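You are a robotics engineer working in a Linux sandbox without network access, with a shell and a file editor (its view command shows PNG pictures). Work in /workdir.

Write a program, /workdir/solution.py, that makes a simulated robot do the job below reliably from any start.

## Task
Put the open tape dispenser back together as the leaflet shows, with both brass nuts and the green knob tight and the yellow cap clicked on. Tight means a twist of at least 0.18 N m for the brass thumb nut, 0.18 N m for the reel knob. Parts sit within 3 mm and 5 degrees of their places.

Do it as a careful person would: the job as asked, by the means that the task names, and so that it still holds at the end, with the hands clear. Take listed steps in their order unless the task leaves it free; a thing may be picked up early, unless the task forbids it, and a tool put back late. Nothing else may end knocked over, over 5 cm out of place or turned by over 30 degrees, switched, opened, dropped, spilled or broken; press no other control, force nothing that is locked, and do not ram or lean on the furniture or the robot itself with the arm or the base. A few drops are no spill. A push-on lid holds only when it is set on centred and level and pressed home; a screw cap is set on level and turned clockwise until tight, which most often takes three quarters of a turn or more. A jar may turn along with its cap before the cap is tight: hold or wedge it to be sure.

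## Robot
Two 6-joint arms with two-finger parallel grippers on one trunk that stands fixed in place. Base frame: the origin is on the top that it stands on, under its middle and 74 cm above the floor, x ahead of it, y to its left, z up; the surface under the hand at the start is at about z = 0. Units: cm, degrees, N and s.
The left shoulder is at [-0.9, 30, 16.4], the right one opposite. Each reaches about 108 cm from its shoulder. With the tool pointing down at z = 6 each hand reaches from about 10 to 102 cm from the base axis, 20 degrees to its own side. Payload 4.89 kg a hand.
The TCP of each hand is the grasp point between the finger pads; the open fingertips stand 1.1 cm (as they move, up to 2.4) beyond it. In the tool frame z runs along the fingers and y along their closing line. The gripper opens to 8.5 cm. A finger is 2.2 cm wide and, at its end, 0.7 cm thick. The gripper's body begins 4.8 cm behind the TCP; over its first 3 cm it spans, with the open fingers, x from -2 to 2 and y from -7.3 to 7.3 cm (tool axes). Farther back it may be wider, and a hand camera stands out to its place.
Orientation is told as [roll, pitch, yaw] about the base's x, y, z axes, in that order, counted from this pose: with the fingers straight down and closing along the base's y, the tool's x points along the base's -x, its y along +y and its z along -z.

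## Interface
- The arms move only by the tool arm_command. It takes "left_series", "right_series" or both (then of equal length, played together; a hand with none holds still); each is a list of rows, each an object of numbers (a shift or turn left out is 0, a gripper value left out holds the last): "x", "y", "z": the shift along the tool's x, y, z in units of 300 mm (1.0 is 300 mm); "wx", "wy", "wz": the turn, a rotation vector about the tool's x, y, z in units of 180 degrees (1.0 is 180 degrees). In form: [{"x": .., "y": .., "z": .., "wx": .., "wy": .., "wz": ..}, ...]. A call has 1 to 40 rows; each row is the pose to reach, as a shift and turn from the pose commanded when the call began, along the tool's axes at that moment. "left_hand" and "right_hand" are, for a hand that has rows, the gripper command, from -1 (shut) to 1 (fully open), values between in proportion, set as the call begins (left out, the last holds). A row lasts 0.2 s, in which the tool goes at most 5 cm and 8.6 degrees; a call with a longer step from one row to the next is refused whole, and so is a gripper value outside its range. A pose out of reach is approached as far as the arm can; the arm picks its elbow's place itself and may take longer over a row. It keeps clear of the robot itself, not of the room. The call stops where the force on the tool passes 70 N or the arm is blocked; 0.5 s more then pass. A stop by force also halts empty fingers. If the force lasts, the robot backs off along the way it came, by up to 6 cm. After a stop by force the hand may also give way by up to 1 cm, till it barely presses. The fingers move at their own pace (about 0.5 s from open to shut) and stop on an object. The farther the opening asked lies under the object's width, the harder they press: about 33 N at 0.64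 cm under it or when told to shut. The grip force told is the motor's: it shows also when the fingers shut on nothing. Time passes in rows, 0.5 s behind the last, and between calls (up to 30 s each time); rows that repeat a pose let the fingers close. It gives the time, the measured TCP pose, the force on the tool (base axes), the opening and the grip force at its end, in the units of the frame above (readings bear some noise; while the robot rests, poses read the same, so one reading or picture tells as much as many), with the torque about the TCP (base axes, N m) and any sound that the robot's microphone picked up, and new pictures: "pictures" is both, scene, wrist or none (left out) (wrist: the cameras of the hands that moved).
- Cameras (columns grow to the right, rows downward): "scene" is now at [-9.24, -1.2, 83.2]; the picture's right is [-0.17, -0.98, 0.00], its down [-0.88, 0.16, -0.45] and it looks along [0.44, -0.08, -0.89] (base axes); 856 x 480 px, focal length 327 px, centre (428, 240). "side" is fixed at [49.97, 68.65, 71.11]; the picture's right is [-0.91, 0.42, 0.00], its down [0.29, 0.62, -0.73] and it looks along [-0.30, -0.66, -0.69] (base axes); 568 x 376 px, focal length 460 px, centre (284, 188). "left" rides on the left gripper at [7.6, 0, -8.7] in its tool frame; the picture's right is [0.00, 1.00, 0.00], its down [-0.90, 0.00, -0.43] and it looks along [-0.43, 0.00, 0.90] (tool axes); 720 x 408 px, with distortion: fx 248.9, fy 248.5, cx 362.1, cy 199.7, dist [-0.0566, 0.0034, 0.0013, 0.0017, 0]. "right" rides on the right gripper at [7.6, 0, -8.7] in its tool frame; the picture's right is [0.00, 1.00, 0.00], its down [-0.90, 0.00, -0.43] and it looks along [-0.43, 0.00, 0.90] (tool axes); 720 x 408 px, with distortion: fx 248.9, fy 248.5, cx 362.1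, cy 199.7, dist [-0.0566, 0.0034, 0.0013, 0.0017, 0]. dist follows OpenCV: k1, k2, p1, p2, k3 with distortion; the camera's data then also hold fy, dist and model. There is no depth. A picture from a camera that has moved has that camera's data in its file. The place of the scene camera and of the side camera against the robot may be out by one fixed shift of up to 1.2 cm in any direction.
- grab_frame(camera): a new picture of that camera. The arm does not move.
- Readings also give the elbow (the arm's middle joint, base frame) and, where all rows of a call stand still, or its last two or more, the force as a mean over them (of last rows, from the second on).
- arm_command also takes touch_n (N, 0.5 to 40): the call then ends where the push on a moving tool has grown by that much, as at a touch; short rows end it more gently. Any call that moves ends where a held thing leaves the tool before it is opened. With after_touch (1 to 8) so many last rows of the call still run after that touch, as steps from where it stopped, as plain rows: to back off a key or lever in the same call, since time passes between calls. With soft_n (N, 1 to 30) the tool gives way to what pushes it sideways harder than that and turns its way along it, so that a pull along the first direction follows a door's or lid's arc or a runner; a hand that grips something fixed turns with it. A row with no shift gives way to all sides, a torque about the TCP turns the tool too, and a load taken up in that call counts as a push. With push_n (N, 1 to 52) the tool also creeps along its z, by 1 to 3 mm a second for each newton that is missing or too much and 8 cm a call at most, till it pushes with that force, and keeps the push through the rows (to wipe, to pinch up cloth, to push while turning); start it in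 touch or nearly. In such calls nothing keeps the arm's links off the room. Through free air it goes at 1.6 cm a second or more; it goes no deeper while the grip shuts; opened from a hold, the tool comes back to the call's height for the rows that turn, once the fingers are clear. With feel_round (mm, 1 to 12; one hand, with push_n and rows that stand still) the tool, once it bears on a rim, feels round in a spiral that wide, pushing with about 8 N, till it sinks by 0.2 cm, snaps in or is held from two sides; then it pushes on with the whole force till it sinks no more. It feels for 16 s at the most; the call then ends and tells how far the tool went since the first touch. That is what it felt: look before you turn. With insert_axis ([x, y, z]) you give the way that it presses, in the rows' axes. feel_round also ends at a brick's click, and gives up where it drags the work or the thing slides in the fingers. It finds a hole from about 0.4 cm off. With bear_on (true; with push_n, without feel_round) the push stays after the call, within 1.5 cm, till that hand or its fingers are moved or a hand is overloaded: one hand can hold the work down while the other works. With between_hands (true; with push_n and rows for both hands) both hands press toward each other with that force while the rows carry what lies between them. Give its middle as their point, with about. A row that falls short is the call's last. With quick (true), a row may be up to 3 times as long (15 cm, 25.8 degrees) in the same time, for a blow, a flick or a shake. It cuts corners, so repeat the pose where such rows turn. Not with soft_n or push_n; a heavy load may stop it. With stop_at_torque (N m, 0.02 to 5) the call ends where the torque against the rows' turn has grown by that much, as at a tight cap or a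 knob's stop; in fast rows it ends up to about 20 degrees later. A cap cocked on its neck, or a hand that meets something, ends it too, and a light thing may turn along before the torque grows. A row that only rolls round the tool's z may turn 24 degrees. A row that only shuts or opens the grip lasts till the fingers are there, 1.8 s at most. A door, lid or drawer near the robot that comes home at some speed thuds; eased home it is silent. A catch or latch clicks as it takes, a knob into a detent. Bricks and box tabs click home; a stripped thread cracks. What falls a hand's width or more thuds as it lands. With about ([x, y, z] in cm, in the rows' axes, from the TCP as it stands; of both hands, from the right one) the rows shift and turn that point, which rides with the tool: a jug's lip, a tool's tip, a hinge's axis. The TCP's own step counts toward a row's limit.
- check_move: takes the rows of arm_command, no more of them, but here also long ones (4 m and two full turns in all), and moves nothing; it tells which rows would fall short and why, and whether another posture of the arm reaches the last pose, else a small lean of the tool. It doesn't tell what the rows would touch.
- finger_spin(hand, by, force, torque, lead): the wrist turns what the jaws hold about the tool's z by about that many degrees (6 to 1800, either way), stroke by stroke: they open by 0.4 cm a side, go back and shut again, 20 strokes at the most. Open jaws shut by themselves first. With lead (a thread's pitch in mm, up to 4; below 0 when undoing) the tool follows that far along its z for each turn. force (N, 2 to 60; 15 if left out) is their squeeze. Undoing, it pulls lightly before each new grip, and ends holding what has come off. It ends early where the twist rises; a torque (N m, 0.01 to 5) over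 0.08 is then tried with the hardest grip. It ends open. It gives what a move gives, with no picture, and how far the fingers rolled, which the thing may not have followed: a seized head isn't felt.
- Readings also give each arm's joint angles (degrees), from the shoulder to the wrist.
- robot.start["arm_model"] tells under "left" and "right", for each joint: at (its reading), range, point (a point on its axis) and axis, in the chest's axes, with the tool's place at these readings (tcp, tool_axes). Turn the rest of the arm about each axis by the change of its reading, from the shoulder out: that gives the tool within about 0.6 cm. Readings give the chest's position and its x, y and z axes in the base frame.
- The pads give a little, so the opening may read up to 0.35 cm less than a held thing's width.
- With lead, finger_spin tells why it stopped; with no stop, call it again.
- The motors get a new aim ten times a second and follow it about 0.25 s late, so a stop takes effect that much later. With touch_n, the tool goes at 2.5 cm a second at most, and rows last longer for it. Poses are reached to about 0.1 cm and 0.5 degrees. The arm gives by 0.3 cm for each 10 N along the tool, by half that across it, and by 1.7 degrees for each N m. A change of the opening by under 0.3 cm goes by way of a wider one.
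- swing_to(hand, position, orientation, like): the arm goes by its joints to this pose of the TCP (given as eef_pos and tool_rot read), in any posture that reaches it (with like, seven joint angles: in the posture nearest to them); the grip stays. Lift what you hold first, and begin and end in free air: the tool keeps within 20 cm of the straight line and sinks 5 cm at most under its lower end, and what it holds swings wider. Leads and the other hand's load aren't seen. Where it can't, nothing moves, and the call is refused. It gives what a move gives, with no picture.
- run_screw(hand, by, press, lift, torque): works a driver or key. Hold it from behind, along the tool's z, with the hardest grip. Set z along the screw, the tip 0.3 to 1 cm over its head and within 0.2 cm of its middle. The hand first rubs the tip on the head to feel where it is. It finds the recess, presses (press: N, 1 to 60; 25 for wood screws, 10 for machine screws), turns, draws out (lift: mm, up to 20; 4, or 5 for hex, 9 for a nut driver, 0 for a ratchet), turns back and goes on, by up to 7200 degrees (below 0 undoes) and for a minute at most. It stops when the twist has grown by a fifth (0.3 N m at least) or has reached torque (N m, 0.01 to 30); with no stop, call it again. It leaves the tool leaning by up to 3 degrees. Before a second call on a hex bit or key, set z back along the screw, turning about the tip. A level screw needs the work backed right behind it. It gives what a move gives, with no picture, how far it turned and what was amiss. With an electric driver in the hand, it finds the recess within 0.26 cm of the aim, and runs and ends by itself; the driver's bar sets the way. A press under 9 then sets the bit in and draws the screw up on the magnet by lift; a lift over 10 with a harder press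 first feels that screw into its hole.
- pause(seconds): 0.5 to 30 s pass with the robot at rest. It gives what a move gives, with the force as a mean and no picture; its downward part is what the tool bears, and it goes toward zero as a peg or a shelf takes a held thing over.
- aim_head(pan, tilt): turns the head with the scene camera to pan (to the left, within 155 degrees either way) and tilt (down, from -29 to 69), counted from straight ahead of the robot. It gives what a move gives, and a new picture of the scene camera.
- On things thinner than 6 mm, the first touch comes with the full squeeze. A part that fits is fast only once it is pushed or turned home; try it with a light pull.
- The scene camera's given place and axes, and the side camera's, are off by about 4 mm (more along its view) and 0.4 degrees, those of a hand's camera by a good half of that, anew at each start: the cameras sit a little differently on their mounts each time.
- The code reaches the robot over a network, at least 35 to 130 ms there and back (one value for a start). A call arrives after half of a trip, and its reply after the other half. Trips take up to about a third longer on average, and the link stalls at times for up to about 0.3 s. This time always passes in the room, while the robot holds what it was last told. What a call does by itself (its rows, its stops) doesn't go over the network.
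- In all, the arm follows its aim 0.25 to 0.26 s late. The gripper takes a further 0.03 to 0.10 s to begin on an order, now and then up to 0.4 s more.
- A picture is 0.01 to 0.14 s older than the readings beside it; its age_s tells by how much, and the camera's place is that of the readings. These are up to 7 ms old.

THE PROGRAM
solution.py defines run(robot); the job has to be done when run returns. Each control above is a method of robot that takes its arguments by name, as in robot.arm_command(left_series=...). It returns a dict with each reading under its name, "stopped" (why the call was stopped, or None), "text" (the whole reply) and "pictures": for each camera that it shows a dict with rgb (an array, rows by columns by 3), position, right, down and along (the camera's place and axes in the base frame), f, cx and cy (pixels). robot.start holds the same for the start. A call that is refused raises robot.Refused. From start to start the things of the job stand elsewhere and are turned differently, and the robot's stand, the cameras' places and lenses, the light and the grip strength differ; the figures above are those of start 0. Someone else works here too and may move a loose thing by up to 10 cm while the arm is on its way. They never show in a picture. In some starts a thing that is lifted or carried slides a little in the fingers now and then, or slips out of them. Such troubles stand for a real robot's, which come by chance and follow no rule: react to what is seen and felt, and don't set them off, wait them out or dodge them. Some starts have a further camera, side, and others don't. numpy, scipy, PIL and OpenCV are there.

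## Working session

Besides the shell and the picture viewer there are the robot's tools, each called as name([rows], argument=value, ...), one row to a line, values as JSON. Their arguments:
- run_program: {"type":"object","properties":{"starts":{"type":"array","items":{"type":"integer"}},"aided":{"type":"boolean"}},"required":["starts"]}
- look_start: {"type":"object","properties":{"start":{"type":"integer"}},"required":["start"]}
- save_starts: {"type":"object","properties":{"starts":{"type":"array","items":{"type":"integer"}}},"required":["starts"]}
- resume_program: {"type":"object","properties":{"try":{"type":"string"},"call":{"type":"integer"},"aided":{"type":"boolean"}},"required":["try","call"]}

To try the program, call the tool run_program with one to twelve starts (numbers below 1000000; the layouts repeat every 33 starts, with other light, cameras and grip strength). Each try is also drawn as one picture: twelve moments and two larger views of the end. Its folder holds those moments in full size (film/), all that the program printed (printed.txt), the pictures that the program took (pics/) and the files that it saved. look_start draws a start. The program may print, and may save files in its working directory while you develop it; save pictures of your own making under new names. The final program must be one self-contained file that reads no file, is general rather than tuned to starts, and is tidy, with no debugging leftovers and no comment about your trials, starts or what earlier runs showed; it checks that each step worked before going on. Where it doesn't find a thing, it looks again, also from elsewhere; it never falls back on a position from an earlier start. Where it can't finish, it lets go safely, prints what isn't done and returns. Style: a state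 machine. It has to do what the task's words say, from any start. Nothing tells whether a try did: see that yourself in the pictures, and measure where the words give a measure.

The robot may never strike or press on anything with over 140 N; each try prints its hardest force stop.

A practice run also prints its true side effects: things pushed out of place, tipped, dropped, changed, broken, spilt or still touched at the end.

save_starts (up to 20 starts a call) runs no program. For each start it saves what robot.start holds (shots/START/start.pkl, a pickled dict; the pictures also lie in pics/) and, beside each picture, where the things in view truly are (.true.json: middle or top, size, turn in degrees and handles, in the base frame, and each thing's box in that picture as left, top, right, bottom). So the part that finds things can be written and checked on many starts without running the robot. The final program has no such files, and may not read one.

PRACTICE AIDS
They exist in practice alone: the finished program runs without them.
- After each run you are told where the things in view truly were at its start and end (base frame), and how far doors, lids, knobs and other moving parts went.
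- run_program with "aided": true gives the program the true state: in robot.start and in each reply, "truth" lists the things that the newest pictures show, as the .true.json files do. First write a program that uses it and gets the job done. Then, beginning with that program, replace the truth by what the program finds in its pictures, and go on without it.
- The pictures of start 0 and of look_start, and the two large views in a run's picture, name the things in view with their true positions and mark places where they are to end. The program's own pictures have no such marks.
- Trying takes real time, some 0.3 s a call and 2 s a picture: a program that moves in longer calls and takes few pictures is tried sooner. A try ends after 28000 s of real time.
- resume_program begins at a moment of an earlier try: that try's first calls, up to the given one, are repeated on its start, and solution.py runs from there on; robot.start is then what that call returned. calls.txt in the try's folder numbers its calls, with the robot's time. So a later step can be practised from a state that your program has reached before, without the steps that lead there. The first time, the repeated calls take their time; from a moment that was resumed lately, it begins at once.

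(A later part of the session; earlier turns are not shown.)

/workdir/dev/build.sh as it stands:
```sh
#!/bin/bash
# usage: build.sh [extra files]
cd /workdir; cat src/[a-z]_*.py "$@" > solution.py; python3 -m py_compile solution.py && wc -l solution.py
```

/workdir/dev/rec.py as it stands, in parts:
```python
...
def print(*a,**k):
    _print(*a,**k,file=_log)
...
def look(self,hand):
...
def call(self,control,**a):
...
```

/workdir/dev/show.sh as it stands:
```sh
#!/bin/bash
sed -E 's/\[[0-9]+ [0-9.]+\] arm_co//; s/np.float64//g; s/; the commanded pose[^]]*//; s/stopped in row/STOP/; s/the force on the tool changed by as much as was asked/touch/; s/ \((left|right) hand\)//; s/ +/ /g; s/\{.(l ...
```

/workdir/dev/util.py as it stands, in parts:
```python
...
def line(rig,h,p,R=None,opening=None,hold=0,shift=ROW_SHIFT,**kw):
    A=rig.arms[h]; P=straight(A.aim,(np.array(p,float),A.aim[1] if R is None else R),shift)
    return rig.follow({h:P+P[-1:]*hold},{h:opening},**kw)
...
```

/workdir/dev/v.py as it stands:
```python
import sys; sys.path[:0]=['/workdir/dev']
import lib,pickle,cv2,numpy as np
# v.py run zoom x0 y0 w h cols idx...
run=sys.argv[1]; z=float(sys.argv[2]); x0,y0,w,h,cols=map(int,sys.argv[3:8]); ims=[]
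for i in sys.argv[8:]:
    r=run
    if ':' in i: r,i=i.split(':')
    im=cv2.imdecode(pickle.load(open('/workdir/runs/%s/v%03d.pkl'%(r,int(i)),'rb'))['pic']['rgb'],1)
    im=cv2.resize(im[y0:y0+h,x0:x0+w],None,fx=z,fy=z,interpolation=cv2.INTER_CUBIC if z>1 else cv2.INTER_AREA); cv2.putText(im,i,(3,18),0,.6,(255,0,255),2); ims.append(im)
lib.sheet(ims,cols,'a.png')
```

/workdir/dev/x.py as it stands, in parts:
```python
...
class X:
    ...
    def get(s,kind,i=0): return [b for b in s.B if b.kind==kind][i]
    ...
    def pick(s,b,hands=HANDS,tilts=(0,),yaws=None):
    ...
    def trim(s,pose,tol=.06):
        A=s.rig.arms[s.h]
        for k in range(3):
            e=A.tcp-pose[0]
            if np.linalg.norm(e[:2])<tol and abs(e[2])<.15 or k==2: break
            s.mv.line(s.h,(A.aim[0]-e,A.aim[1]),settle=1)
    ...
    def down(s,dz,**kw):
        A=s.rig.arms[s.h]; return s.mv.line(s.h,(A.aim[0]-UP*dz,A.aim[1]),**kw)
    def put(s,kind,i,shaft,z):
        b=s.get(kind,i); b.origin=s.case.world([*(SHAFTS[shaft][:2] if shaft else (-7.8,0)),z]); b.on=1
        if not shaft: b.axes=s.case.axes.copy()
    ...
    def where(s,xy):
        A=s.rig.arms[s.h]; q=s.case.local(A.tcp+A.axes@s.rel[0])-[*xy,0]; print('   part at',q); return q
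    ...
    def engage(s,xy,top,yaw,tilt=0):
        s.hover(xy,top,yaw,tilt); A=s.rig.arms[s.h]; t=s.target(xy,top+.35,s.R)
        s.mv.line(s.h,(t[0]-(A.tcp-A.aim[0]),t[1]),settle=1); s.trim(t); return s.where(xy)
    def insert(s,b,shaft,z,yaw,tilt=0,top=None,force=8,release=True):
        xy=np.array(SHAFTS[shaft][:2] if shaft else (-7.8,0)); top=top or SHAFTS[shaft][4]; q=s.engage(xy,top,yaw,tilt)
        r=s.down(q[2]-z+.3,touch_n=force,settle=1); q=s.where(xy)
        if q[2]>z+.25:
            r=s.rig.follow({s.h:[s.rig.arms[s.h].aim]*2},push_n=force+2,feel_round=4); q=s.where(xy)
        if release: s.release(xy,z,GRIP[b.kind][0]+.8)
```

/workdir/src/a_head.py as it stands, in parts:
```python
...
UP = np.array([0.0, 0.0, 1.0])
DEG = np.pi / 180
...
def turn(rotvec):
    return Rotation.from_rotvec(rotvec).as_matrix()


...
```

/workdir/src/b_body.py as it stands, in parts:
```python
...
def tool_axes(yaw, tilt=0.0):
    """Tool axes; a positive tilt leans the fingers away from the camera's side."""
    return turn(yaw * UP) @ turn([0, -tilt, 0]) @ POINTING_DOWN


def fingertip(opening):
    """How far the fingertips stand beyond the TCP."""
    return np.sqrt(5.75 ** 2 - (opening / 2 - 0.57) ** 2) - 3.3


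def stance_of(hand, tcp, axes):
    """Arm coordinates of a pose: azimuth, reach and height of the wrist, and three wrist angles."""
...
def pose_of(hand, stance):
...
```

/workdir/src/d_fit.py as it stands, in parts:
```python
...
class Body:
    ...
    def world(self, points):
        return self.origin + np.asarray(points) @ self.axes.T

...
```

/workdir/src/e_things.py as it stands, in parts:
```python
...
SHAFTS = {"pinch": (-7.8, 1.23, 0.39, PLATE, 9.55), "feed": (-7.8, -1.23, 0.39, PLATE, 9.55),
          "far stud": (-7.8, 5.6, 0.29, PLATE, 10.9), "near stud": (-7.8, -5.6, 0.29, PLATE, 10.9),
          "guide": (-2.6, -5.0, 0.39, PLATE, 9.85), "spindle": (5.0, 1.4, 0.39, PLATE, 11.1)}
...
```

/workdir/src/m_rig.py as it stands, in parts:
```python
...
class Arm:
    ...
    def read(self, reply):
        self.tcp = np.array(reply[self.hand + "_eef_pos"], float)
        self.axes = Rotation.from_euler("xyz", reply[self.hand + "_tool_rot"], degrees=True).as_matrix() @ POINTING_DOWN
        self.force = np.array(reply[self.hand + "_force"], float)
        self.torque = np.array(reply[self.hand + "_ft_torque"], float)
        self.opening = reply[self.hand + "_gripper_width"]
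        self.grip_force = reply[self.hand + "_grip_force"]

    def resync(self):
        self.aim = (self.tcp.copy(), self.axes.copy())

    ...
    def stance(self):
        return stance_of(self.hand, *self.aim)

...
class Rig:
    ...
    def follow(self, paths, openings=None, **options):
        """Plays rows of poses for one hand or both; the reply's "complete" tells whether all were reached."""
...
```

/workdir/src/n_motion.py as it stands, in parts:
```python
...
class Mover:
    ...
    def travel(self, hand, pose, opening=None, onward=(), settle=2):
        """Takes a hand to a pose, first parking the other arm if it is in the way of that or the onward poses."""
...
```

```bash
cd /workdir && dev/show.sh runs/018_start10/log.txt 230 | grep -v '^right_\|^chest\|^head' | head -90
```

```text
 579.8 l n4 h-1.0 -> [29.82 7.76 15.04] [0.6, 0.1, -0.5] F[-0.1 -0.5 -0.3] T[0. -0.02 0.02] w0.00 g25 
 580.8 l n2 -> [29.73 7.75 15.04] [0.6, 0.1, -0.5] F[-0.5 0.1 0.2] T[0. 0.01 0. ] w0.00 g25 
 582.6 l n2 {'touch_n': 3} -> [29.59 7.65 12.9 ] [0.6, 0.1, -0.5] F[0.3 -0.5 0.1] T[0.01 0.03 -0.01] w0.00 g25 ['heard: snap', "STOP 1: touch]
tip 10.478321924470059
 584.0 l n4 {'push_n': 6} -> [29.6 7.65 12.84] [0.6, 0.1, -0.5] F[-2.6 0.8 6.9] T[0.05 0.02 0.04] w0.00 g25 
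tip 10.41832192447006
 585.5 l n4 {'push_n': 12} -> [29.6 7.63 12.83] [0.5, 0.1, -0.5] F[-2. -0.5 10. ] T[-0.03 0.05 0.03] w0.00 g25 
tip 10.408321924470059
 586.9 l n4 {'push_n': 18} -> [29.63 7.63 12.83] [0.4, 0.0, -0.5] F[-3.4 -0.3 16.1] T[0.01 0.06 -0.01] w0.00 g25 
tip 10.408321924470059
 587.9 l n2 -> [29.7 7.67 16.03] [0.6, 0.1, -0.5] F[0.5 -0.2 0. ] T[0.02 0. -0.04] w0.00 g25 
view 0 left
 594.3 l n26 h-0.11 -> [29.17 13.15 16.51] [0.3, 0.1, 169.6] F[0.4 -0.4 -0.1] T[0.01 0.01 -0.01] w3.83 g0 
 596.7 l n2 {'touch_n': 6} -> [29.22 13.05 12.33] [0.3, 0.1, 169.6] F[-0.6 -0.9 -0.6] T[0. 0. -0.02] w3.83 g0 
 597.8 l n2 -> [29.1 12.94 12.35] [0.3, 0.1, 169.6] F[0.4 0.6 0.4] T[0.02 0.01 -0.03] w3.83 g0 
 598.8 l n2 -> [29.1 12.94 12.35] [0.3, 0.1, 169.6] F[-0.4 0.5 0.4] T[0.02 -0.03 0. ] w3.83 g0 
 600.4 l n4 h-1.0 -> [29.09 13.01 12.42] [0.2, 0.1, 169.7] F[0.4 3.4 1.4] T[0.09 0. 0.02] w2.49 g35 
roll -159.99757872849224
 601.8 l n6 {'stop_at_torque': 0.25} -> [29.09 13. 12.41] [0.1, 0.0, 154.5] F[-1.6 4.3 2.8] T[0. 0.02 -0.02] w2.49 g35 ['left hand out of reach, approached as far as the arm can: row 4 (row 4: joint 6 at its end (1 is at the shoul
 602.6 l n6 {'stop_at_torque': 0.25} -> [29.08 12.99 12.41] [-0.3, 0.2, 153.8] F[3.6 9. 2.3] T[0.02 0.01 0. ] w2.49 g35 ['left hand out of reach, approached as far as the arm can: row 1 (row 1: joint 6 at its end (1 is at the shou
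 603.4 l n6 {'stop_at_torque': 0.25} -> [29. 12.91 12.39] [-0.5, 0.0, 153.3] F[1. 9.6 2.5] T[0.08 0.01 -0.01] w2.49 g35 ['left hand out of reach, approached as far as the arm can: row 1 (row 1: joint 6 at its end (1 is at the shou
 604.3 l n6 {'stop_at_torque': 0.25} -> [28.94 12.86 12.4 ] [-0.8, -0.1, 153.4] F[1.8 11.6 2.8] T[-0.04 0.09 0.02] w2.49 g35 ['left hand out of reach, approached as far as the arm can: row 1 (row 1: joint 6 at its end (1 is at the
 605.1 l n6 {'stop_at_torque': 0.25} -> [28.82 12.71 12.39] [-1.2, 0.1, 152.9] F[-1.3 11.3 3. ] T[0.12 0.06 -0.02] w2.49 g35 ['left hand out of reach, approached as far as the arm can: row 1 (row 1: joint 6 at its end (1 is at the
 606.0 l n6 {'stop_at_torque': 0.25} -> [28.75 12.6 12.38] [-1.4, -0.1, 152.5] F[-1.7 12.4 4.6] T[0.18 0.05 -0.03] w2.49 g35 ['left hand out of reach, approached as far as the arm can: row 1 (row 1: joint 6 at its end (1 is at the
 606.8 l n6 {'stop_at_torque': 0.25} -> [28.68 12.48 12.39] [-1.3, -0.1, 152.0] F[-1.4 9.6 4.3] T[0.16 0.02 0.01] w2.49 g35 ['left hand out of reach, approached as far as the arm can: row 1 (row 1: joint 6 at its end (1 is at the 
 607.6 l n6 {'stop_at_torque': 0.25} -> [28.57 12.35 12.37] [-1.7, 0.1, 151.6] F[-2.2 12.8 3.2] T[-0.15 0.17 0.02] w2.49 g35 ['left hand out of reach, approached as far as the arm can: row 1 (row 1: joint 6 at its end (1 is at the
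 608.4 l n6 {'stop_at_torque': 0.25} -> [28.48 12.25 12.36] [-1.7, 0.0, 151.5] F[-2. 9.7 0.6] T[0.14 0.01 0.03] w2.49 g35 ['left hand out of reach, approached as far as the arm can: row 1 (row 1: joint 6 at its end (1 is at the sh
 609.3 l n6 {'stop_at_torque': 0.25} -> [28.4 12.17 12.37] [-1.8, -0.3, 151.1] F[-2.8 11.5 2.3] T[-0.1 0.13 0.02] w2.49 g35 ['left hand out of reach, approached as far as the arm can: row 1 (row 1: joint 6 at its end (1 is at the 
 610.1 l n6 {'stop_at_torque': 0.25} -> [28.34 12.08 12.36] [-2.0, -0.2, 150.6] F[-1.8 10.5 1.5] T[0.01 0.11 0.02] w2.49 g35 ['left hand out of reach, approached as far as the arm can: row 1 (row 1: joint 6 at its end (1 is at the
 610.9 l n6 {'stop_at_torque': 0.25} -> [28.25 11.89 12.35] [-2.0, -0.1, 150.6] F[-4.1 10.7 1.3] T[-0.23 0.17 0.03] w2.49 g35 ['left hand out of reach, approached as far as the arm can: row 1 (row 1: joint 6 at its end (1 is at th
 611.7 l n6 {'stop_at_torque': 0.25} -> [28.14 11.8 12.36] [-2.2, 0.0, 150.1] F[-1.9 9.8 2. ] T[-0.13 0.15 0.04] w2.49 g34 ['left hand out of reach, approached as far as the arm can: row 1 (row 1: joint 6 at its end (1 is at the s
 612.5 l n6 {'stop_at_torque': 0.25} -> [28.08 11.73 12.36] [-2.3, 0.1, 149.6] F[-1.4 7.4 -0.2] T[0.01 0.12 -0.03] w2.49 g34 ['left hand out of reach, approached as far as the arm can: row 1 (row 1: joint 6 at its end (1 is at the
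 614.0 l n4 -> [27.97 11.59 12.34] [-3.0, 0.0, 149.2] F[-2.6 10.2 2.3] T[-0.26 0.22 0. ] w2.49 g35 
-175.6
 615.2 l n4 -> [27.92 11.51 12.32] [-3.0, 0.0, 149.1] F[-1.6 7.9 -0.2] T[0.06 0.1 0.02] w2.49 g35 ['left hand out of reach, approached as far as the arm can: row 3 (row 3: joint 6 at its end (1 is at the shoulder); short by 0.3 cm
-175.4
 616.6 l n4 -> [27.84 11.34 12.32] [-3.2, -0.2, 148.4] F[-3.3 10.5 3.4] T[0.05 0.15 0.02] w2.49 g35 
-175.8
 617.8 l n4 -> [27.8 11.27 12.33] [-3.2, -0.1, 148.4] F[-3.3 11.3 2.7] T[-0.26 0.22 0.02] w2.49 g35 ['left hand out of reach, approached as far as the arm can: row 3 (row 3: joint 6 at its end (1 is at the shoulder); short by 0.3 
-175.6
 619.7 l n3 h-0.11 -> [27.8 11.27 12.33] [-3.1, -0.1, 148.4] F[-0.9 0.7 -0.8] T[0. 0.01 0.01] w3.79 g0 
 620.7 l n2 -> [27.83 10.97 17.42] [-3.5, 0.3, 148.3] F[0.3 0.4 -0.3] T[-0.01 0.02 0.03] w3.79 g0 
 622.6 l n6 h-0.11 -> [40.41 12.62 16.21] [-0.2, 0.4, 177.0] F[-0.5 -0.1 -0.1] T[0.03 0.01 -0.03] w3.79 g0 
 625.0 l n2 {'touch_n': 6} -> [40.6 12.5 12.3] [-0.2, 0.4, 176.9] F[0.3 -0.5 1. ] T[-0.01 0.01 0.01] w3.79 g0 
 626.0 l n2 -> [40.34 12.98 12.3 ] [-0.1, 0.4, 176.9] F[-0.2 0. -0.8] T[0. 0.02 0.02] w3.79 g0 
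 657.5 finger_spin l n0 {'hand': 'left', 'by': 1800, 'force': 15, 'lead': 1.0, 'torque': 0.3} -> [40.44 12.72 12.17] [0.0, -0.5, -96.6] F[-0.6 -0.2 -0.6] T[0. -0.01 -0.02] w0.02 g26 ['fingers rolled: 127.0', 'strokes: 2', 'stopped
time: 657.5
left_eef_pos: [40.44, 12.72, 12.17]
left_tool_rot: [0.0, -0.5, -96.6]
left_force: [-0.6, -0.2, -0.6]
left_mean force: [0.12, 0.24, -0.03]
left_ft_torque: [0.0, -0.01, -0.02]
left_gripper_width: 0.02
left_grip_force: 25.7
left_joint angles: [22.9, 1.3, 0.0, 123.8, 125.2, 89.6, -73.7]
left_elbow: [6.73, 41.03, 58.96]
fingers rolled: 127.0
strokes: 2
stopped: the grip shut on nothing
 658.5 l n2 -> [40.77 12.64 17.23] [0.1, -0.5, -96.6] F[0.2 1.1 0. ] T[0.01 -0.02 0.01] w0.02 g26 
```

```bash
cd /workdir && sed -n 224,236p runs/018_start10/calls.txt; cat > dev/t10.py <<'E'
def run(robot):
    x=X(robot); rig=x.rig; x.h='left'; A=rig.arms['left']; x.case.origin+=[-.05,.2,0]
    x.put('bush',0,'feed',5); x.put('bush',1,'pinch',5); x.put('feed',0,'feed',5.9); x.put('pinch',0,'pinch',5.9); x.put('sleeve',0,'near stud',5); x.put('sleeve',1,'far stud',5); x.put('bar',0,None,9); x.put('nut',0,'far stud',9.6); x.put('nut',1,'near stud',9.6)
    x.put('spool',0,'guide',5); x.put('cap',0,'guide',8.98)
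    def nut(name,R0):
        p=x.case.world([*SHAFTS[name][:2],9.6+.3+fingertip(2.55)])
        q=stance_of('left',p,R0); q[5]=160*DEG; p,R=pose_of('left',q)
        x.mv.travel('left',(p+UP*4,R),3.8); x.mv.line('left',(p,R),touch_n=6,settle=1); x.trim((p,R)); return p,R
    p,R=nut('far stud',tool_axes(0.))
    x.mv.line('left',A.aim,0,settle=3)
    print('roll',A.stance[5]/DEG)
    for k in range(14):
        p,R=A.aim; r=rig.follow({'left':[(p,R@turn(UP*a*DEG)) for a in (5,10,15,20,20,20)]},stop_at_torque=.25)
        if not r['complete']: break
    for k in range(4):
        p,R=A.aim; r=rig.follow({'left':[(p,R@turn(UP*a*DEG)) for a in (1,1,1,1)]}); print(r['left_joint angles'][-1])
        if abs(A.torque[2])>.4 or not r['complete']: break
    x.mv.line('left',A.aim,3.8,settle=2); x.down(-5)
    p,R=nut('near stud',tool_axes(0.))
    for k in range(3):
        r=rig.call('finger_spin',hand='left',by=1800,force=15,lead=1.0,torque=.3); A.resync()
        print(r['text'])
        if r['stopped']: break
    x.down(-5)
E
dev/build.sh dev/rec.py dev/util.py dev/T10.py dev/x.py dev/t10.py
```

```text
224 578.2 s arm_command
225 578.3 s grab_frame
226 579.8 s arm_command
227 580.8 s arm_command
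228 582.6 s arm_command
229 584.0 s arm_command
230 585.5 s arm_command
231 586.9 s arm_command
232 587.9 s arm_command
233 588.0 s grab_frame
234 594.3 s arm_command
235 596.7 s arm_command
236 597.8 s arm_command
786 solution.py
```

resume_program(try="018_start10", call=232)

```text
start 10: the program ran to its end; ended at 697 s after 22 calls; force stops 0; side effects: none; picture: runs/019_start10/film.png
truly, at the start (base frame, cm): open dispenser case middle [34.8, 5.0, 5.6], turned -90.0 degrees; brass bush middle [33.7, 47.3, 0.5], turned -68.0 degrees; pillar sleeve middle [34.5, 31.4, 2.8], turned -116.0 degrees; brass bush middle [49.0, 42.0, 0.5], turned -84.0 degrees; pillar sleeve middle [8.1, 28.3, 2.0], turned 172.0 degrees; ribbed feed roller middle [46.3, -4.7, 1.5], turned -149.0 degrees; rubber pinch roller middle [15.4, -2.1, 1.5], turned 168.0 degrees; bridge bar middle [40.7, 32.0, 2.3], turned 0.0 degrees; guide spool middle [23.9, 15.9, 2.0], turned 116.0 degrees; reel hub middle [37.3, -15.9, 2.3], turned 145.0 degrees; small tape roll middle [46.1, -35.2, 1.0], turned -175.0 degrees; reel flange middle [15.2, -27.9, 0.8], turned -115.0 degrees; brass thumb nut middle [36.2, 39.0, 1.6], turned 107.0 degrees; brass thumb nut middle [46.0, 8.7, 0.8], turned 108.0 degrees; shaft cap middle [20.0, -17.9, 0.7], turned -92.0 degrees; reel knob middle [50.1, -17.0, 0.8], turned -45.0 degrees
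truly, at the end (base frame, cm): open dispenser case middle [34.6, 5.3, 5.6], turned -90.0 degrees; pillar sleeve middle [28.9, 13.1, 7.0], turned 113.0 degrees; ribbed feed roller middle [33.3, 13.1, 7.4], turned -164.0 degrees; bridge bar middle [34.5, 13.1, 9.3], turned -90.0 degrees; guide spool middle [29.6, 7.9, 7.0], turned 86.0 degrees; reel hub middle [37.3, -15.9, 2.3], turned 145.0 degrees; small tape roll middle [46.1, -35.2, 1.0], turned -175.0 degrees; reel flange middle [15.2, -27.9, 0.8], turned -115.0 degrees; brass thumb nut middle [40.2, 13.2, 10.3], turned 40.0 degrees; brass thumb nut middle [29.0, 13.1, 10.3], turned 80.0 degrees; shaft cap middle [29.6, 7.9, 9.7], turned -24.0 degrees; reel knob middle [50.1, -17.0, 0.8], turned -45.0 degrees; dispenser leaflet middle [64.2, 5.0, 13.3], turned -90.0 degrees
```

```bash
cd /workdir && dev/show.sh runs/019_start10/log.txt 330 | grep -v '^right_\|^chest\|^head' | head -90
```

```text
 592.5 l n19 h-0.11 -> [40.16 12.94 16.37] [0.1, 0.1, 136.9] F[0.1 0.2 -0.2] T[0.01 0.05 -0.02] w3.80 g0 
 594.9 l n2 {'touch_n': 6} -> [40.36 12.83 12.25] [0.1, 0.1, 136.9] F[0.5 -0.3 -0.1] T[-0.02 0. 0.01] w3.80 g0 
 596.0 l n2 -> [40.24 13.02 12.36] [0.1, 0.1, 136.9] F[0.4 0.2 0.4] T[0.01 -0.02 0. ] w3.80 g0 
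 597.0 l n2 -> [40.4 12.97 12.42] [0.1, 0.1, 136.9] F[0.2 1.1 0.3] T[-0.03 -0.01 0.03] w3.80 g0 
 598.6 l n4 h-1.0 -> [40.41 12.97 12.44] [0.1, 0.1, 136.9] F[0.5 -0.3 0.9] T[-0.02 0. 0.02] w2.57 g35 
roll 159.76366910609067
 600.4 l n6 {'stop_at_torque': 0.25} -> [40.39 12.96 12.43] [0.2, 0.3, 116.9] F[-2.7 -7.7 -0.4] T[-0.03 -0.05 0.03] w2.57 g35 
 602.2 l n6 {'stop_at_torque': 0.25} -> [40.36 12.96 12.42] [0.2, 0.5, 97.1] F[-4.5 -7.9 -0.3] T[-0.14 -0.1 0.01] w2.57 g35 
 604.1 l n6 {'stop_at_torque': 0.25} -> [40.3 12.99 12.41] [0.0, 0.4, 76.7] F[1.3 -3.3 0.8] T[-0.07 0.02 0.01] w2.57 g35 
 606.7 l n6 {'stop_at_torque': 0.25} -> [40.28 13. 12.4 ] [-0.1, 0.4, 57.1] F[-0.5 -3.6 1. ] T[0.03 0.08 0.08] w2.57 g35 
 609.3 l n6 {'stop_at_torque': 0.25} -> [40.36 13.07 12.41] [0.0, -0.1, 37.2] F[0.6 0.4 -0.1] T[0.06 0.04 0.14] w2.57 g35 
 610.7 l n6 {'stop_at_torque': 0.25} -> [40.34 13.05 12.39] [-0.2, 0.2, 25.6] F[-1.1 0.9 -0.4] T[0.05 -0.01 -0.21] w2.52 g35 ['STOP 4: the torque grew by the amount asked]
 612.1 l n4 -> [40.34 13.05 12.39] [-0.1, 0.2, 25.5] F[-0.5 0.6 0.4] T[-0.07 -0.01 0.26] w2.52 g35 
48.1
 613.5 l n4 -> [40.35 13.05 12.39] [-0.1, 0.2, 24.2] F[-0.6 0.1 -0.2] T[0.19 0.06 0.15] w2.52 g35 
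46.8
 614.9 l n4 -> [40.35 13.05 12.39] [0.0, 0.2, 23.5] F[0.1 0.7 0.7] T[0.08 -0.07 0.23] w2.52 g34 
46.1
 616.4 l n4 -> [40.34 13.05 12.39] [-0.1, 0.0, 22.3] F[3.3 1. 0.2] T[-0.08 -0.06 0.29] w2.52 g34 
45.0
 617.8 l n3 h-0.11 -> [40.2 13.07 12.39] [-0.1, 0.0, 21.8] F[0.3 -0.2 0.1] T[-0.02 -0.04 -0.01] w3.82 g0 
 618.8 l n2 -> [40.24 12.9 17.47] [-0.2, 0.0, 21.8] F[-0.4 -0.8 0. ] T[0. 0.01 0. ] w3.82 g0 
 622.7 l n16 h-0.11 -> [29.01 12.96 16.2 ] [0.0, 0.2, 130.0] F[0.2 -0.7 0.1] T[0.03 0.01 -0.05] w3.82 g0 
 625.1 l n2 {'touch_n': 6} -> [29.03 12.95 12.43] [0.0, 0.2, 130.0] F[0.6 -0.2 0.3] T[0. -0.02 0.05] w3.82 g0 
 626.2 l n2 -> [29.19 13. 12.26] [0.0, 0.1, 130.0] F[-0.2 0.2 -0.2] T[-0.01 -0.01 0.01] w3.82 g0 
 696.1 finger_spin l n0 {'hand': 'left', 'by': 1800, 'force': 15, 'lead': 1.0, 'torque': 0.3} -> [28.98 13.13 11.99] [0.0, -0.2, -26.0] F[0.6 0.3 0.1] T[0.02 0.04 0.01] w3.87 g0 ['fingers rolled: 1055.0', 'strokes: 8', 'stopped: the twist at the wrist rose to the torque asked for']
time: 696.1
left_eef_pos: [28.98, 13.13, 11.99]
left_tool_rot: [0.0, -0.2, -26.0]
left_force: [0.6, 0.3, 0.1]
left_mean force: [-0.04, -0.09, 0.35]
left_ft_torque: [0.02, 0.04, 0.01]
left_gripper_width: 3.87
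left_grip_force: 0.0
left_joint angles: [30.2, -11.0, 0.0, 135.1, 124.2, 90.0, 4.2]
left_elbow: [-1.17, 45.7, 58.24]
fingers rolled: 1055.0
strokes: 8
stopped: the twist at the wrist rose to the torque asked for
 697.2 l n2 -> [29.03 13.01 16.92] [0.0, -0.2, -26.0] F[0.3 0. 0. ] T[0.01 -0.02 0. ] w3.87 g0 
```

```bash
cd /workdir && tail -2 runs/019_start10/calls.txt; cat > dev/t11.py <<'E'
def run(robot):
    x=X(robot); rig=x.rig; x.h='left'; A=rig.arms['left']; x.case.origin+=[-.2,.3,0]
    x.put('bush',0,'feed',5); x.put('bush',1,'pinch',5); x.put('feed',0,'feed',5.9); x.put('pinch',0,'pinch',5.9); x.put('sleeve',0,'near stud',5); x.put('sleeve',1,'far stud',5); x.put('bar',0,None,9); x.put('nut',0,'far stud',9.6); x.put('nut',1,'near stud',9.6)
    x.put('spool',0,'guide',5); x.put('cap',0,'guide',8.98)
    xy=np.array(SHAFTS['spindle'][:2])
    b=x.get('hub'); x.pick(b,['right']); x.insert(b,'spindle',5,90); rig.look('right')
    b=x.get('roll'); x.pick(b,['right']); x.insert(b,'spindle',6.24,90,top=11.1); rig.look('right')
    b=x.get('flange'); x.pick(b,['right']); x.insert(b,'spindle',8.25,90,top=11.1); rig.look('right')
    b=x.get('knob'); x.pick(b,['right']); x.engage(xy,11.1,90); A=rig.arms['right']
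    x.down(1.6,touch_n=4,settle=1); x.where(xy)
    r=rig.follow({x.h:[A.aim]*2},push_n=6,feel_round=3); x.where(xy); rig.look('right')
    for k in range(5):
        r=rig.call('finger_spin',hand='right',by=1800,force=15,lead=1.0,torque=.3); A.resync(); x.where(xy)
        if 'stopped:' in r['text']: break
    rig.look('right')
E
dev/build.sh dev/rec.py dev/util.py dev/T10.py dev/x.py dev/t11.py
```

```text
253 696.1 s finger_spin
254 697.2 s arm_command
777 solution.py
```

resume_program(try="019_start10", call=254)

```text
start 10: the program crashed; ended at 750 s after 32 calls; force stops 0; side effects: none; picture: runs/020_start10/film.png
truly, at the start (base frame, cm): open dispenser case middle [34.8, 5.0, 5.6], turned -90.0 degrees; brass bush middle [33.7, 47.3, 0.5], turned -68.0 degrees; pillar sleeve middle [34.5, 31.4, 2.8], turned -116.0 degrees; brass bush middle [49.0, 42.0, 0.5], turned -84.0 degrees; pillar sleeve middle [8.1, 28.3, 2.0], turned 172.0 degrees; ribbed feed roller middle [46.3, -4.7, 1.5], turned -149.0 degrees; rubber pinch roller middle [15.4, -2.1, 1.5], turned 168.0 degrees; bridge bar middle [40.7, 32.0, 2.3], turned 0.0 degrees; guide spool middle [23.9, 15.9, 2.0], turned 116.0 degrees; reel hub middle [37.3, -15.9, 2.3], turned 145.0 degrees; small tape roll middle [46.1, -35.2, 1.0], turned -175.0 degrees; reel flange middle [15.2, -27.9, 0.8], turned -115.0 degrees; brass thumb nut middle [36.2, 39.0, 1.6], turned 107.0 degrees; brass thumb nut middle [46.0, 8.7, 0.8], turned 108.0 degrees; shaft cap middle [20.0, -17.9, 0.7], turned -92.0 degrees; reel knob middle [50.1, -17.0, 0.8], turned -45.0 degrees
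truly, at the end (base frame, cm): open dispenser case middle [34.7, 5.4, 5.6], turned -90.0 degrees; brass bush middle [33.5, 13.2, 5.5], turned -111.0 degrees; pillar sleeve middle [40.3, 13.1, 7.0], turned -114.0 degrees; pillar sleeve middle [29.1, 13.2, 7.0], turned 112.0 degrees; ribbed feed roller middle [33.5, 13.1, 7.4], turned -164.0 degrees; rubber pinch roller middle [35.9, 13.2, 7.4], turned -133.0 degrees; bridge bar middle [34.6, 13.2, 9.3], turned -91.0 degrees; guide spool middle [29.7, 8.0, 7.0], turned 85.0 degrees; reel hub middle [36.1, 0.4, 7.3], turned 131.0 degrees; small tape roll middle [36.1, 0.5, 7.3], turned -175.0 degrees; reel flange middle [15.2, -27.9, 0.8], turned -115.0 degrees; brass thumb nut middle [40.3, 13.1, 10.3], turned 38.0 degrees; brass thumb nut middle [29.1, 13.2, 10.3], turned 76.0 degrees; shaft cap middle [29.7, 8.0, 9.7], turned -24.0 degrees; reel knob middle [50.1, -17.0, 0.8], turned -45.0 degrees; dispenser leaflet middle [64.2, 5.0, 13.3], turned -90.0 degrees
Traceback (most recent call last):
  File "solution.py", line 770, in run
    b=x.get('flange'); x.pick(b,['right']); x.insert(b,'spindle',8.25,90,top=11.1); rig.look('right')
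                       ~~~~~~^^^^^^^^^^^^^
  File "solution.py", line 715, in pick
    C.sort(reverse=True); print(b.kind,C[0]); _,h,yaw,tilt,c,g=C[0]; R=tool_axes(yaw*DEG,tilt*DEG); A=s.rig.arms[h]
                                       ~^^^
IndexError: list index out of range
```

```bash
cd /workdir && dev/show.sh runs/020_start10/log.txt 200; tail -1 runs/020_start10/calls.txt; python3 dev/v.py 020_start10 1 0 0 720 408 2 0 1 2 3 4 5
python3 - <<'E'
s=open('/workdir/dev/t11.py').read()
import re
s=s.replace("""    b=x.get('hub'); x.pick(b,['right']); x.insert(b,'spindle',5,90); rig.look('right')
    b=x.get('roll'); x.pick(b,['right']); x.insert(b,'spindle',6.24,90,top=11.1); rig.look('right')
""","    x.put('hub',0,'spindle',5); x.put('roll',0,'spindle',6.24)\n").replace("x.pick(b,['right']); x.insert(b,'spindle',8.25,90,top=11.1); rig.look('right')","x.pick(b); x.insert(b,'spindle',8.25,90,top=11.1); rig.look(x.h)").replace('[-.2,.3,0]','[-.1,.4,0]')
open('/workdir/dev/t11.py','w').write(s)
E
dev/build.sh dev/rec.py dev/util.py dev/T10.py dev/x.py dev/t11.py
```

```text
hub ((3.000033503164616), 'right', 15, 0, (5.75268927515049), (14.96574553695311))
 702.2 r n21 h0.29 -> [37.21 -15.74 10.31] [0.2, 0.0, 15.1] F[0.2 -0.8 -0.3] T[-0.02 -0.03 0.02] w5.48 g0 
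view 0 right
refit [-0.03 0.007 0. ]
 703.6 r n2 h-0.06 -> [37.1 -15.73 7.55] [0.2, 0.0, 15.1] F[-0.6 -0.8 -0.5] T[0. 0.02 0.01] w4.01 g0 
 705.4 r n2 {'touch_n': 5} -> [37.44 -16.02 5.4 ] [0.2, 0.0, 15.1] F[0.5 -0.2 0.1] T[0.01 0.04 0.01] w4.01 g0 
 706.4 r n2 -> [37.23 -15.91 5.11] [0.2, 0.0, 15.1] F[0.4 0.4 0.7] T[0. -0.01 0.01] w4.01 g0 
 708.2 r n4 h-1.0 -> [37.23 -15.91 5.12] [0.2, 0.0, 15.1] F[0.3 0.7 -0.2] T[-0.02 0. 0.01] w2.56 g35 
rel [-0.043 -0.012 5.12 ]
 709.3 r n2 -> [36.96 -15.93 13.51] [0.2, 0.1, 15.1] F[-1.2 -0.9 -1.7] T[0. 0. -0.02] w2.56 g34 
 711.1 r n6 -> [35.83 0.62 18.79] [0.0, -0.2, 0.1] F[0.8 0.4 -0.5] T[0.01 0.01 0.03] w2.56 g34 
view 1 right
inhand change [0.044 -0.043 -0. ]
case [-0.084 -0.004 0. ] -90.16984414328272
 712.5 r n2 -> [35.82 0.13 16.64] [0.0, -0.2, 0.1] F[0.4 -0.6 -1.3] T[0.02 -0.01 0.02] w2.56 g35 
 713.5 r n2 -> [35.93 0.34 16.42] [0.0, -0.2, 0.1] F[0.3 0.4 -0.8] T[0. 0.01 0. ] w2.56 g34 
 part at [0.011 0.03 11.3 ]
 715.2 r n3 {'touch_n': 8} -> [35.99 0.28 14.91] [0.3, -0.1, 0.1] F[-0.6 0.7 0.6] T[0.03 -0.02 0. ] w2.56 g34 ["STOP 1: touch]
 part at [0.044 0.081 9.79 ]
 722.1 r n2 {'push_n': 10, 'feel_round': 4} -> [35.98 0.38 10.11] [-0.3, -0.3, 0.0] F[-1.3 -0.6 0.7] T[-0.01 -0.01 -0.01] w2.56 g35 ['went: [-0.02, 0.08, -4.81]', 'STOP 2: it sank and bears again, or 
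 part at [-0.002 0.089 4.991]
 723.5 r n3 h-0.2 -> [35.98 0.38 10.1 ] [-0.3, -0.3, 0.0] F[-0.7 -0.3 0.9] T[-0.01 -0.01 -0.01] w3.38 g0 
 725.0 r n4 -> [36.25 0.11 16.98] [-0.3, -0.3, 0.0] F[0. 0.5 0.2] T[-0.02 -0.02 -0.01] w3.38 g0 
view 2 right
roll ((2.9953391620954615), 'right', 0, 0, (8.214520958617921), (14.88619685349653))
 728.4 r n10 h0.02 -> [45.94 -30.62 7.73] [0.0, -0.1, 0.0] F[0.7 0.6 0.6] T[0.01 0. -0.01] w4.37 g0 
view 3 right
refit [-0.015 -0.06 0. ]
 729.8 r n2 h-0.33 -> [45.94 -30.8 5.16] [-0.1, -0.1, 0.0] F[0. 0. -0.1] T[-0.02 0.02 -0.03] w2.88 g0 
 731.2 r n2 {'touch_n': 5} -> [46.21 -30.69 3.63] [-0.1, -0.1, 0.0] F[0.3 0.7 -0.1] T[0. 0.02 0.02] w2.88 g0 
 732.2 r n2 -> [46.12 -30.73 3.76] [-0.1, -0.1, 0.0] F[0.3 -0.6 0.5] T[0. -0.01 0.01] w2.88 g0 
 733.8 r n4 h-1.0 -> [46.12 -30.72 3.76] [0.0, -0.1, 0.0] F[-0.6 1.2 -0.5] T[0.01 -0.07 -0.01] w1.63 g35 
rel [0.042 -4.54 3.76 ]
 734.8 r n2 -> [46.05 -30.61 9.84] [0.0, -0.1, 0.0] F[0.3 0. -0.6] T[0.01 0.04 0.02] w1.63 g35 
 738.7 l n14 -> [44.69 67.14 30.41] [-0.2, 0.1, 50.0] F[-0.6 -0.1 0.6] T[0.01 0.01 0.01] w3.88 g0 
 741.5 r n11 -> [35.77 4.8 17.3 ] [0.0, -0.1, 0.0] F[-0.3 0.2 0. ] T[0.06 0.03 0.01] w1.63 g35 
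view 4 right
inhand change [0.016 0.043 -0. ]
case [-0.005 0.014 0. ] -90.24094146697259
 742.9 r n2 -> [36.01 4.87 15.22] [0.0, -0.1, 0.0] F[0.5 -0.6 -0.1] T[0.03 0.02 -0.02] w1.63 g35 
 744.0 r n2 -> [35.98 4.77 15.22] [0.0, -0.1, 0.0] F[0.3 0.2 -0.7] T[0.02 0. -0.01] w1.63 g35 
 part at [0.037 0.018 11.46 ]
 747.0 r n3 {'touch_n': 8} -> [36.17 4.97 10.06] [0.0, -0.1, 0.0] F[-0.1 -0.8 0.6] T[0.01 -0.01 0.01] w1.63 g35 ["STOP 3: touch]
 part at [-0.164 0.207 6.3 ]
 748.6 r n3 h-0.47 -> [36.17 4.97 10.05] [0.0, -0.1, 0.0] F[-0.4 0.3 -0.4] T[-0.02 -0.02 0.03] w2.24 g0 
 750.0 r n4 -> [36.5 4.89 17.19] [0.0, -0.1, 0.0] F[-0.1 -0.2 0. ] T[-0.01 -0.01 -0.02] w2.24 g0 
view 5 right
286 750.2 s grab_frame
776 solution.py
```

View /workdir/pics/a.png

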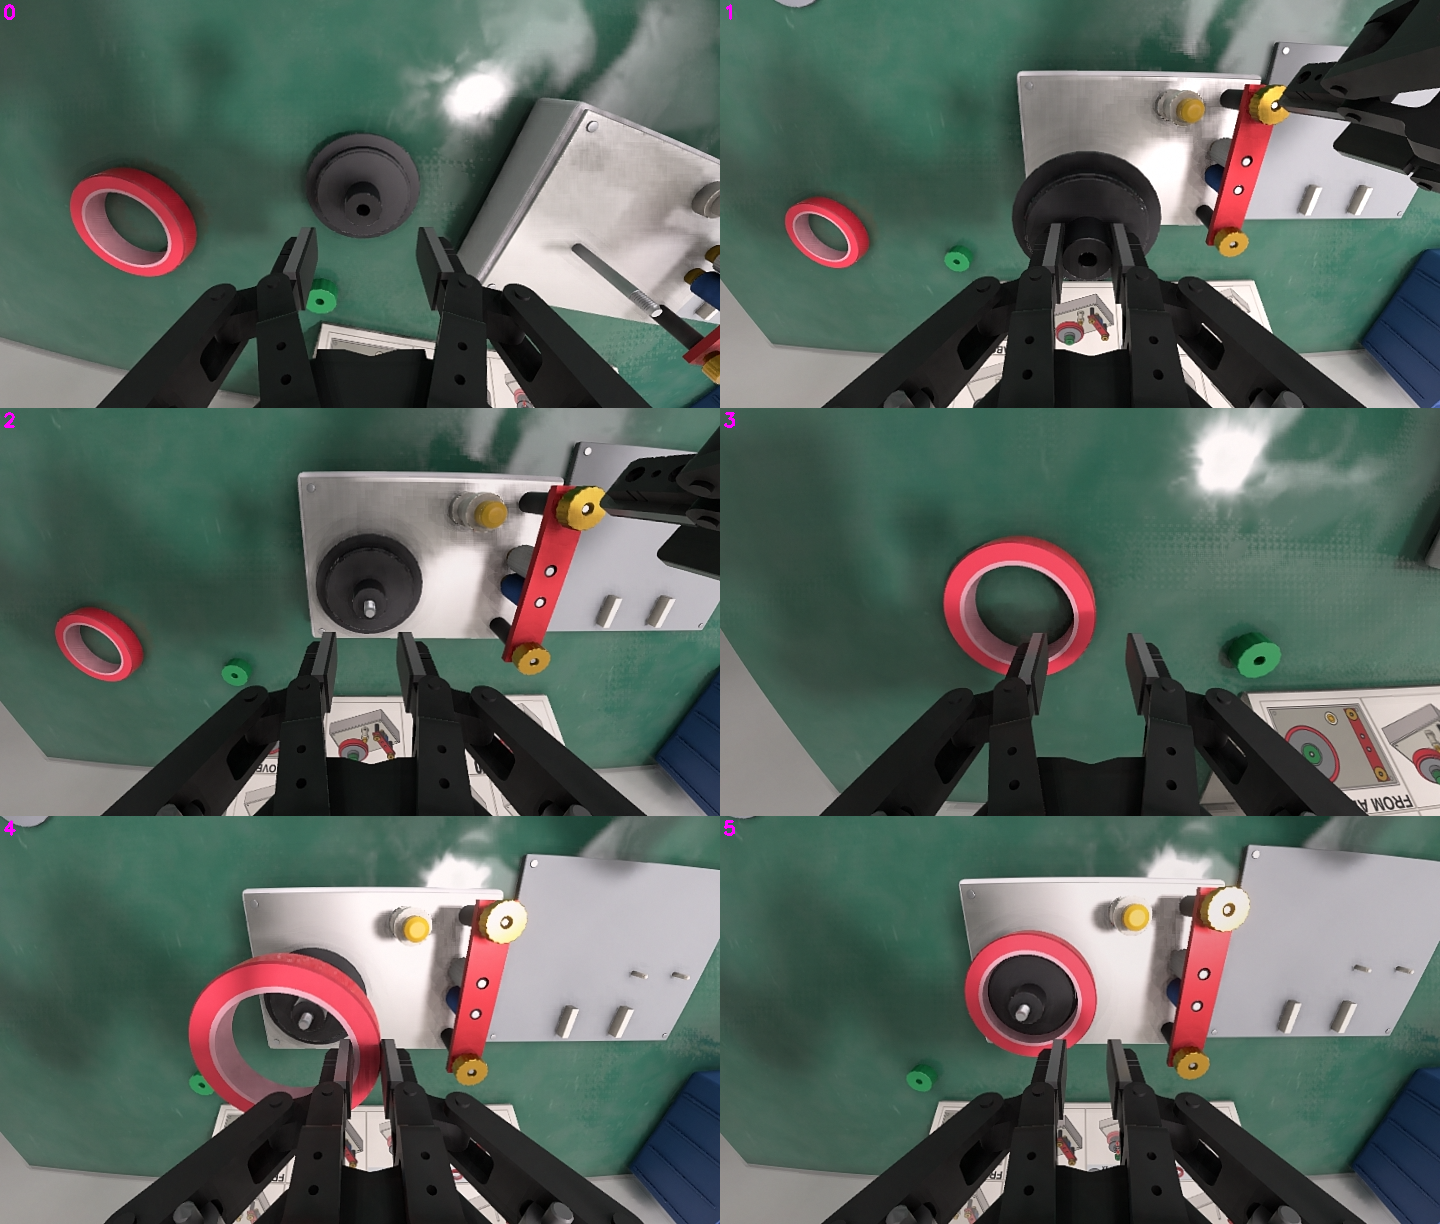

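resume_program(try="020_start10", call=286)

```text
start 10: the program ran to its end; ended at 1005 s after 38 calls; force stops 0; side effects: none; picture: runs/021_start10/film.png
truly, at the start (base frame, cm): open dispenser case middle [34.8, 5.0, 5.6], turned -90.0 degrees; brass bush middle [33.7, 47.3, 0.5], turned -68.0 degrees; pillar sleeve middle [34.5, 31.4, 2.8], turned -116.0 degrees; brass bush middle [49.0, 42.0, 0.5], turned -84.0 degrees; pillar sleeve middle [8.1, 28.3, 2.0], turned 172.0 degrees; ribbed feed roller middle [46.3, -4.7, 1.5], turned -149.0 degrees; rubber pinch roller middle [15.4, -2.1, 1.5], turned 168.0 degrees; bridge bar middle [40.7, 32.0, 2.3], turned 0.0 degrees; guide spool middle [23.9, 15.9, 2.0], turned 116.0 degrees; reel hub middle [37.3, -15.9, 2.3], turned 145.0 degrees; small tape roll middle [46.1, -35.2, 1.0], turned -175.0 degrees; reel flange middle [15.2, -27.9, 0.8], turned -115.0 degrees; brass thumb nut middle [36.2, 39.0, 1.6], turned 107.0 degrees; brass thumb nut middle [46.0, 8.7, 0.8], turned 108.0 degrees; shaft cap middle [20.0, -17.9, 0.7], turned -92.0 degrees; reel knob middle [50.1, -17.0, 0.8], turned -45.0 degrees
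truly, at the end (base frame, cm): open dispenser case middle [34.5, 5.1, 5.6], turned -91.0 degrees; brass bush middle [33.5, 12.9, 5.5], turned -112.0 degrees; pillar sleeve middle [40.3, 12.8, 7.0], turned -115.0 degrees; brass bush middle [35.9, 12.9, 5.5], turned -103.0 degrees; pillar sleeve middle [29.0, 13.0, 7.0], turned 111.0 degrees; ribbed feed roller middle [33.5, 12.9, 7.4], turned -165.0 degrees; rubber pinch roller middle [35.9, 12.9, 7.4], turned -134.0 degrees; bridge bar middle [34.6, 13.0, 9.3], turned -92.0 degrees; guide spool middle [29.6, 7.9, 7.0], turned 84.0 degrees; reel hub middle [35.8, 0.1, 7.3], turned 130.0 degrees; small tape roll middle [46.0, -34.8, 1.0], turned -174.0 degrees; reel flange middle [35.8, 0.2, 8.2], turned -42.0 degrees; brass thumb nut middle [40.3, 12.8, 10.3], turned 37.0 degrees; brass thumb nut middle [29.1, 13.1, 10.3], turned 75.0 degrees; shaft cap middle [29.6, 7.8, 9.7], turned -25.0 degrees; reel knob middle [35.8, 0.1, 10.4], turned 76.0 degrees
```

```bash
cd /workdir && dev/show.sh runs/021_start10/log.txt 260; cat runs/021_start10/printed.txt | head; python3 dev/v.py 021_start10 1 120 0 480 408 3 0 1 2 4 5 6
```

```text
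flange ((2.3975819909846514), 'left', -75, 0, (18.359691899857893), (5.106952898020614))
 755.2 r n32 -> [-9.32 -85.84 29.99] [-0.1, 0.0, -125.1] F[0.3 -0.8 -0.3] T[0.03 -0.02 0.01] w2.24 g0 
 758.2 l n12 h0.58 -> [15.28 -27.75 7.68] [0.0, 0.0, -74.8] F[-0.1 -0.5 0.1] T[0. -0.03 0. ] w6.70 g0 
view 0 left
refit [-0.002 0.084 0. ]
 759.5 l n2 h0.22 -> [15.35 -27.6 4.91] [0.0, 0.0, -74.8] F[-0.5 0.1 0.5] T[-0.01 0.01 0.01] w5.23 g0 
 761.2 l n2 {'touch_n': 5} -> [15.23 -27.91 2.83] [0.0, 0.0, -74.8] F[0.7 0. -0.3] T[0.01 0.01 0.01] w5.23 g0 
 762.2 l n2 -> [15.13 -27.91 2.73] [0.0, 0.0, -74.8] F[-0.6 -0.5 -0.1] T[-0.01 -0.03 0.01] w5.23 g0 
 763.2 l n2 -> [15.21 -27.92 2.73] [0.0, 0.0, -74.8] F[0. -0.1 -1.1] T[-0.03 -0.03 0. ] w5.23 g0 
 764.9 l n4 h-1.0 -> [15.21 -27.93 2.73] [0.0, 0.0, -74.8] F[0. -0.9 -0.2] T[0.01 -0.01 0.02] w3.94 g35 
rel [0.113 0.018 2.73 ]
 765.9 l n2 -> [15.37 -27.79 8.18] [0.0, 0.0, -74.8] F[-0.6 0.4 -0.9] T[0. 0.01 0. ] w3.94 g34 
 769.8 l n15 -> [36.42 0.27 16.3 ] [-0.1, -0.1, 0.1] F[-0.1 0.5 0.2] T[-0.04 -0.02 0. ] w3.94 g35 
view 1 left
inhand change [-0.032 -0.013 0. ]
case [-0.131 -0.059 0. ] -90.73390267932196
 771.2 l n2 -> [35.96 0.5 14.18] [-0.1, -0.1, 0.1] F[0.3 0.2 -0.4] T[0.01 0. 0.02] w3.94 g34 
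 772.2 l n2 -> [36.14 0.27 14.19] [-0.1, -0.1, 0.1] F[0.2 -0.6 -0.3] T[0. 0.03 0.01] w3.94 g35 
 773.2 l n2 -> [36.01 0.24 14.18] [-0.1, -0.1, 0.1] F[0. -0.3 -0.1] T[0.02 0.01 0.02] w3.94 g35 
 part at [0.101 -0.035 11.45 ]
 775.0 l n2 {'touch_n': 8} -> [35.96 0.23 12.3 ] [0.0, -0.1, 0.1] F[-0.4 0.9 0.8] T[0.01 0.03 -0.01] w3.94 g35 ["STOP 1: touch]
 part at [0.107 -0.085 9.57 ]
 781.1 l n2 {'push_n': 10, 'feel_round': 4} -> [36.12 0.47 10.1 ] [-0.3, 0.1, 0.1] F[-0.1 0.3 0.7] T[-0.01 -0.03 -0.01] w3.94 g34 ['went: [0.13, 0.23, -2.2]', 'STOP 2: it sank and bears again, or is held from two sides]
 part at [-0.121 0.063 7.37 ]
 782.5 l n3 h0.08 -> [36.12 0.47 10.09] [-0.3, 0.1, 0.1] F[1. -0.3 0.5] T[-0.03 0.02 0. ] w4.62 g0 
 783.9 l n4 -> [36.13 0.42 17.08] [-0.3, 0.1, 0.1] F[-0.2 0.1 0.5] T[-0.04 -0.01 -0.02] w4.62 g0 
view 2 left
knob ((2.818151717657539), 'right', 15, 0, (3.982125929563813), (14.93922880729468))
 791.2 r n28 h0.49 -> [49.81 -17.15 7.13] [-0.3, -0.1, 14.8] F[1.1 -0.2 -0.3] T[0. -0.03 -0.01] w6.31 g0 
view 3 right
refit [-0.106 0.013 0. ]
 792.5 r n2 h0.14 -> [49.73 -17.13 4.57] [-0.2, -0.1, 14.8] F[0.6 -0.2 0.3] T[0. -0.02 0.05] w4.82 g0 
 794.2 r n2 {'touch_n': 5} -> [50.03 -16.98 2.57] [-0.2, -0.1, 14.8] F[0.2 -0.2 -0.2] T[-0.01 0.01 0. ] w4.82 g0 
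 795.8 r n4 h-1.0 -> [50.03 -16.98 2.58] [-0.2, -0.2, 14.8] F[-0.7 -0.2 0.7] T[-0.01 0.03 0.02] w3.51 g35 
rel [0.046 0.011 2.58 ]
 797.0 r n2 -> [50. -17.13 8.07] [-0.1, 0.0, 14.8] F[0.3 -0.1 -0.2] T[-0.01 -0.02 0.01] w3.51 g35 
 801.3 l n17 -> [44.27 67.2 30.33] [0.0, 0.0, 50.0] F[0.2 0.9 0.2] T[-0.02 -0.01 0.02] w4.62 g0 
 803.5 r n8 -> [36.27 0.34 16.05] [0.1, 0.2, -0.7] F[-0.4 0.4 -1.3] T[0. -0.02 0.04] w3.51 g35 
view 4 right
inhand change [0.006 -0.04 -0. ]
case [-0.059 -0.025 0. ] -90.26206532235
 804.9 r n2 -> [35.92 0.25 14.14] [0.1, 0.2, -0.7] F[-0.2 0.1 -0.4] T[0.04 0. 0.01] w3.51 g35 
 805.9 r n2 -> [35.88 0.35 14.01] [0.1, 0.1, -0.7] F[-0.1 -0.9 0. ] T[0.02 -0.03 0.03] w3.51 g34 
 806.9 r n2 -> [36. 0.34 14.01] [0.1, 0.2, -0.7] F[-0.4 -0.5 -0.2] T[-0.01 0.02 -0.02] w3.51 g35 
 part at [-0. 0.029 11.43 ]
 808.2 r n2 {'touch_n': 4} -> [35.99 0.35 13.12] [0.0, 0.1, -0.7] F[0.1 0. 0.9] T[-0.03 0. 0. ] w3.51 g35 ["STOP 1: touch]
 part at [-0.006 0.023 10.54 ]
 812.6 r n2 {'push_n': 6, 'feel_round': 3} -> [35.99 0.35 13.12] [0.1, 0.1, -0.3] F[-0.6 0.5 -0.4] T[0.01 0.02 0. ] w3.51 g35 ['went: [0.0, 0.0, 0.0]', 'STOP 2: it sank and bears again, or is held from two sides]
 part at [-0.01 0.023 10.54 ]
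view 5 right
 873.8 finger_spin r n0 {'hand': 'right', 'by': 1800, 'force': 15, 'lead': 1.0, 'torque': 0.3} -> [35.96 0.26 12.81] [0.9, -0.3, -110.7] F[-0.1 -0.7 -0.9] T[-0.01 -0.02 0. ] w5.20 g0 ['fingers rolled: 1010.0', 'strokes: 7']
 part at [0.024 0.073 10.23 ]
 935.8 finger_spin r n0 {'hand': 'right', 'by': 1800, 'force': 15, 'lead': 1.0, 'torque': 0.3} -> [36.01 0.22 12.7 ] [0.4, -0.1, -111.1] F[0.1 0. 0.3] T[0.02 0.03 0.03] w5.20 g0 ['fingers rolled: 900.0', 'strokes: 6']
 part at [0.048 0.106 10.12 ]
 1004.9 finger_spin r n0 {'hand': 'right', 'by': 1800, 'force': 15, 'lead': 1.0, 'torque': 0.3} -> [35.71 0.1 12.37] [-0.6, -0.3, 19.0] F[-0.5 -0.3 0.8] T[0. 0. -0.02] w5.20 g0 ['fingers rolled: 825.0', 'strokes: 7', 'stopped: the twist at the wrist rose to th
 part at [0.282 -0.217 9.79 ]
view 6 right
```

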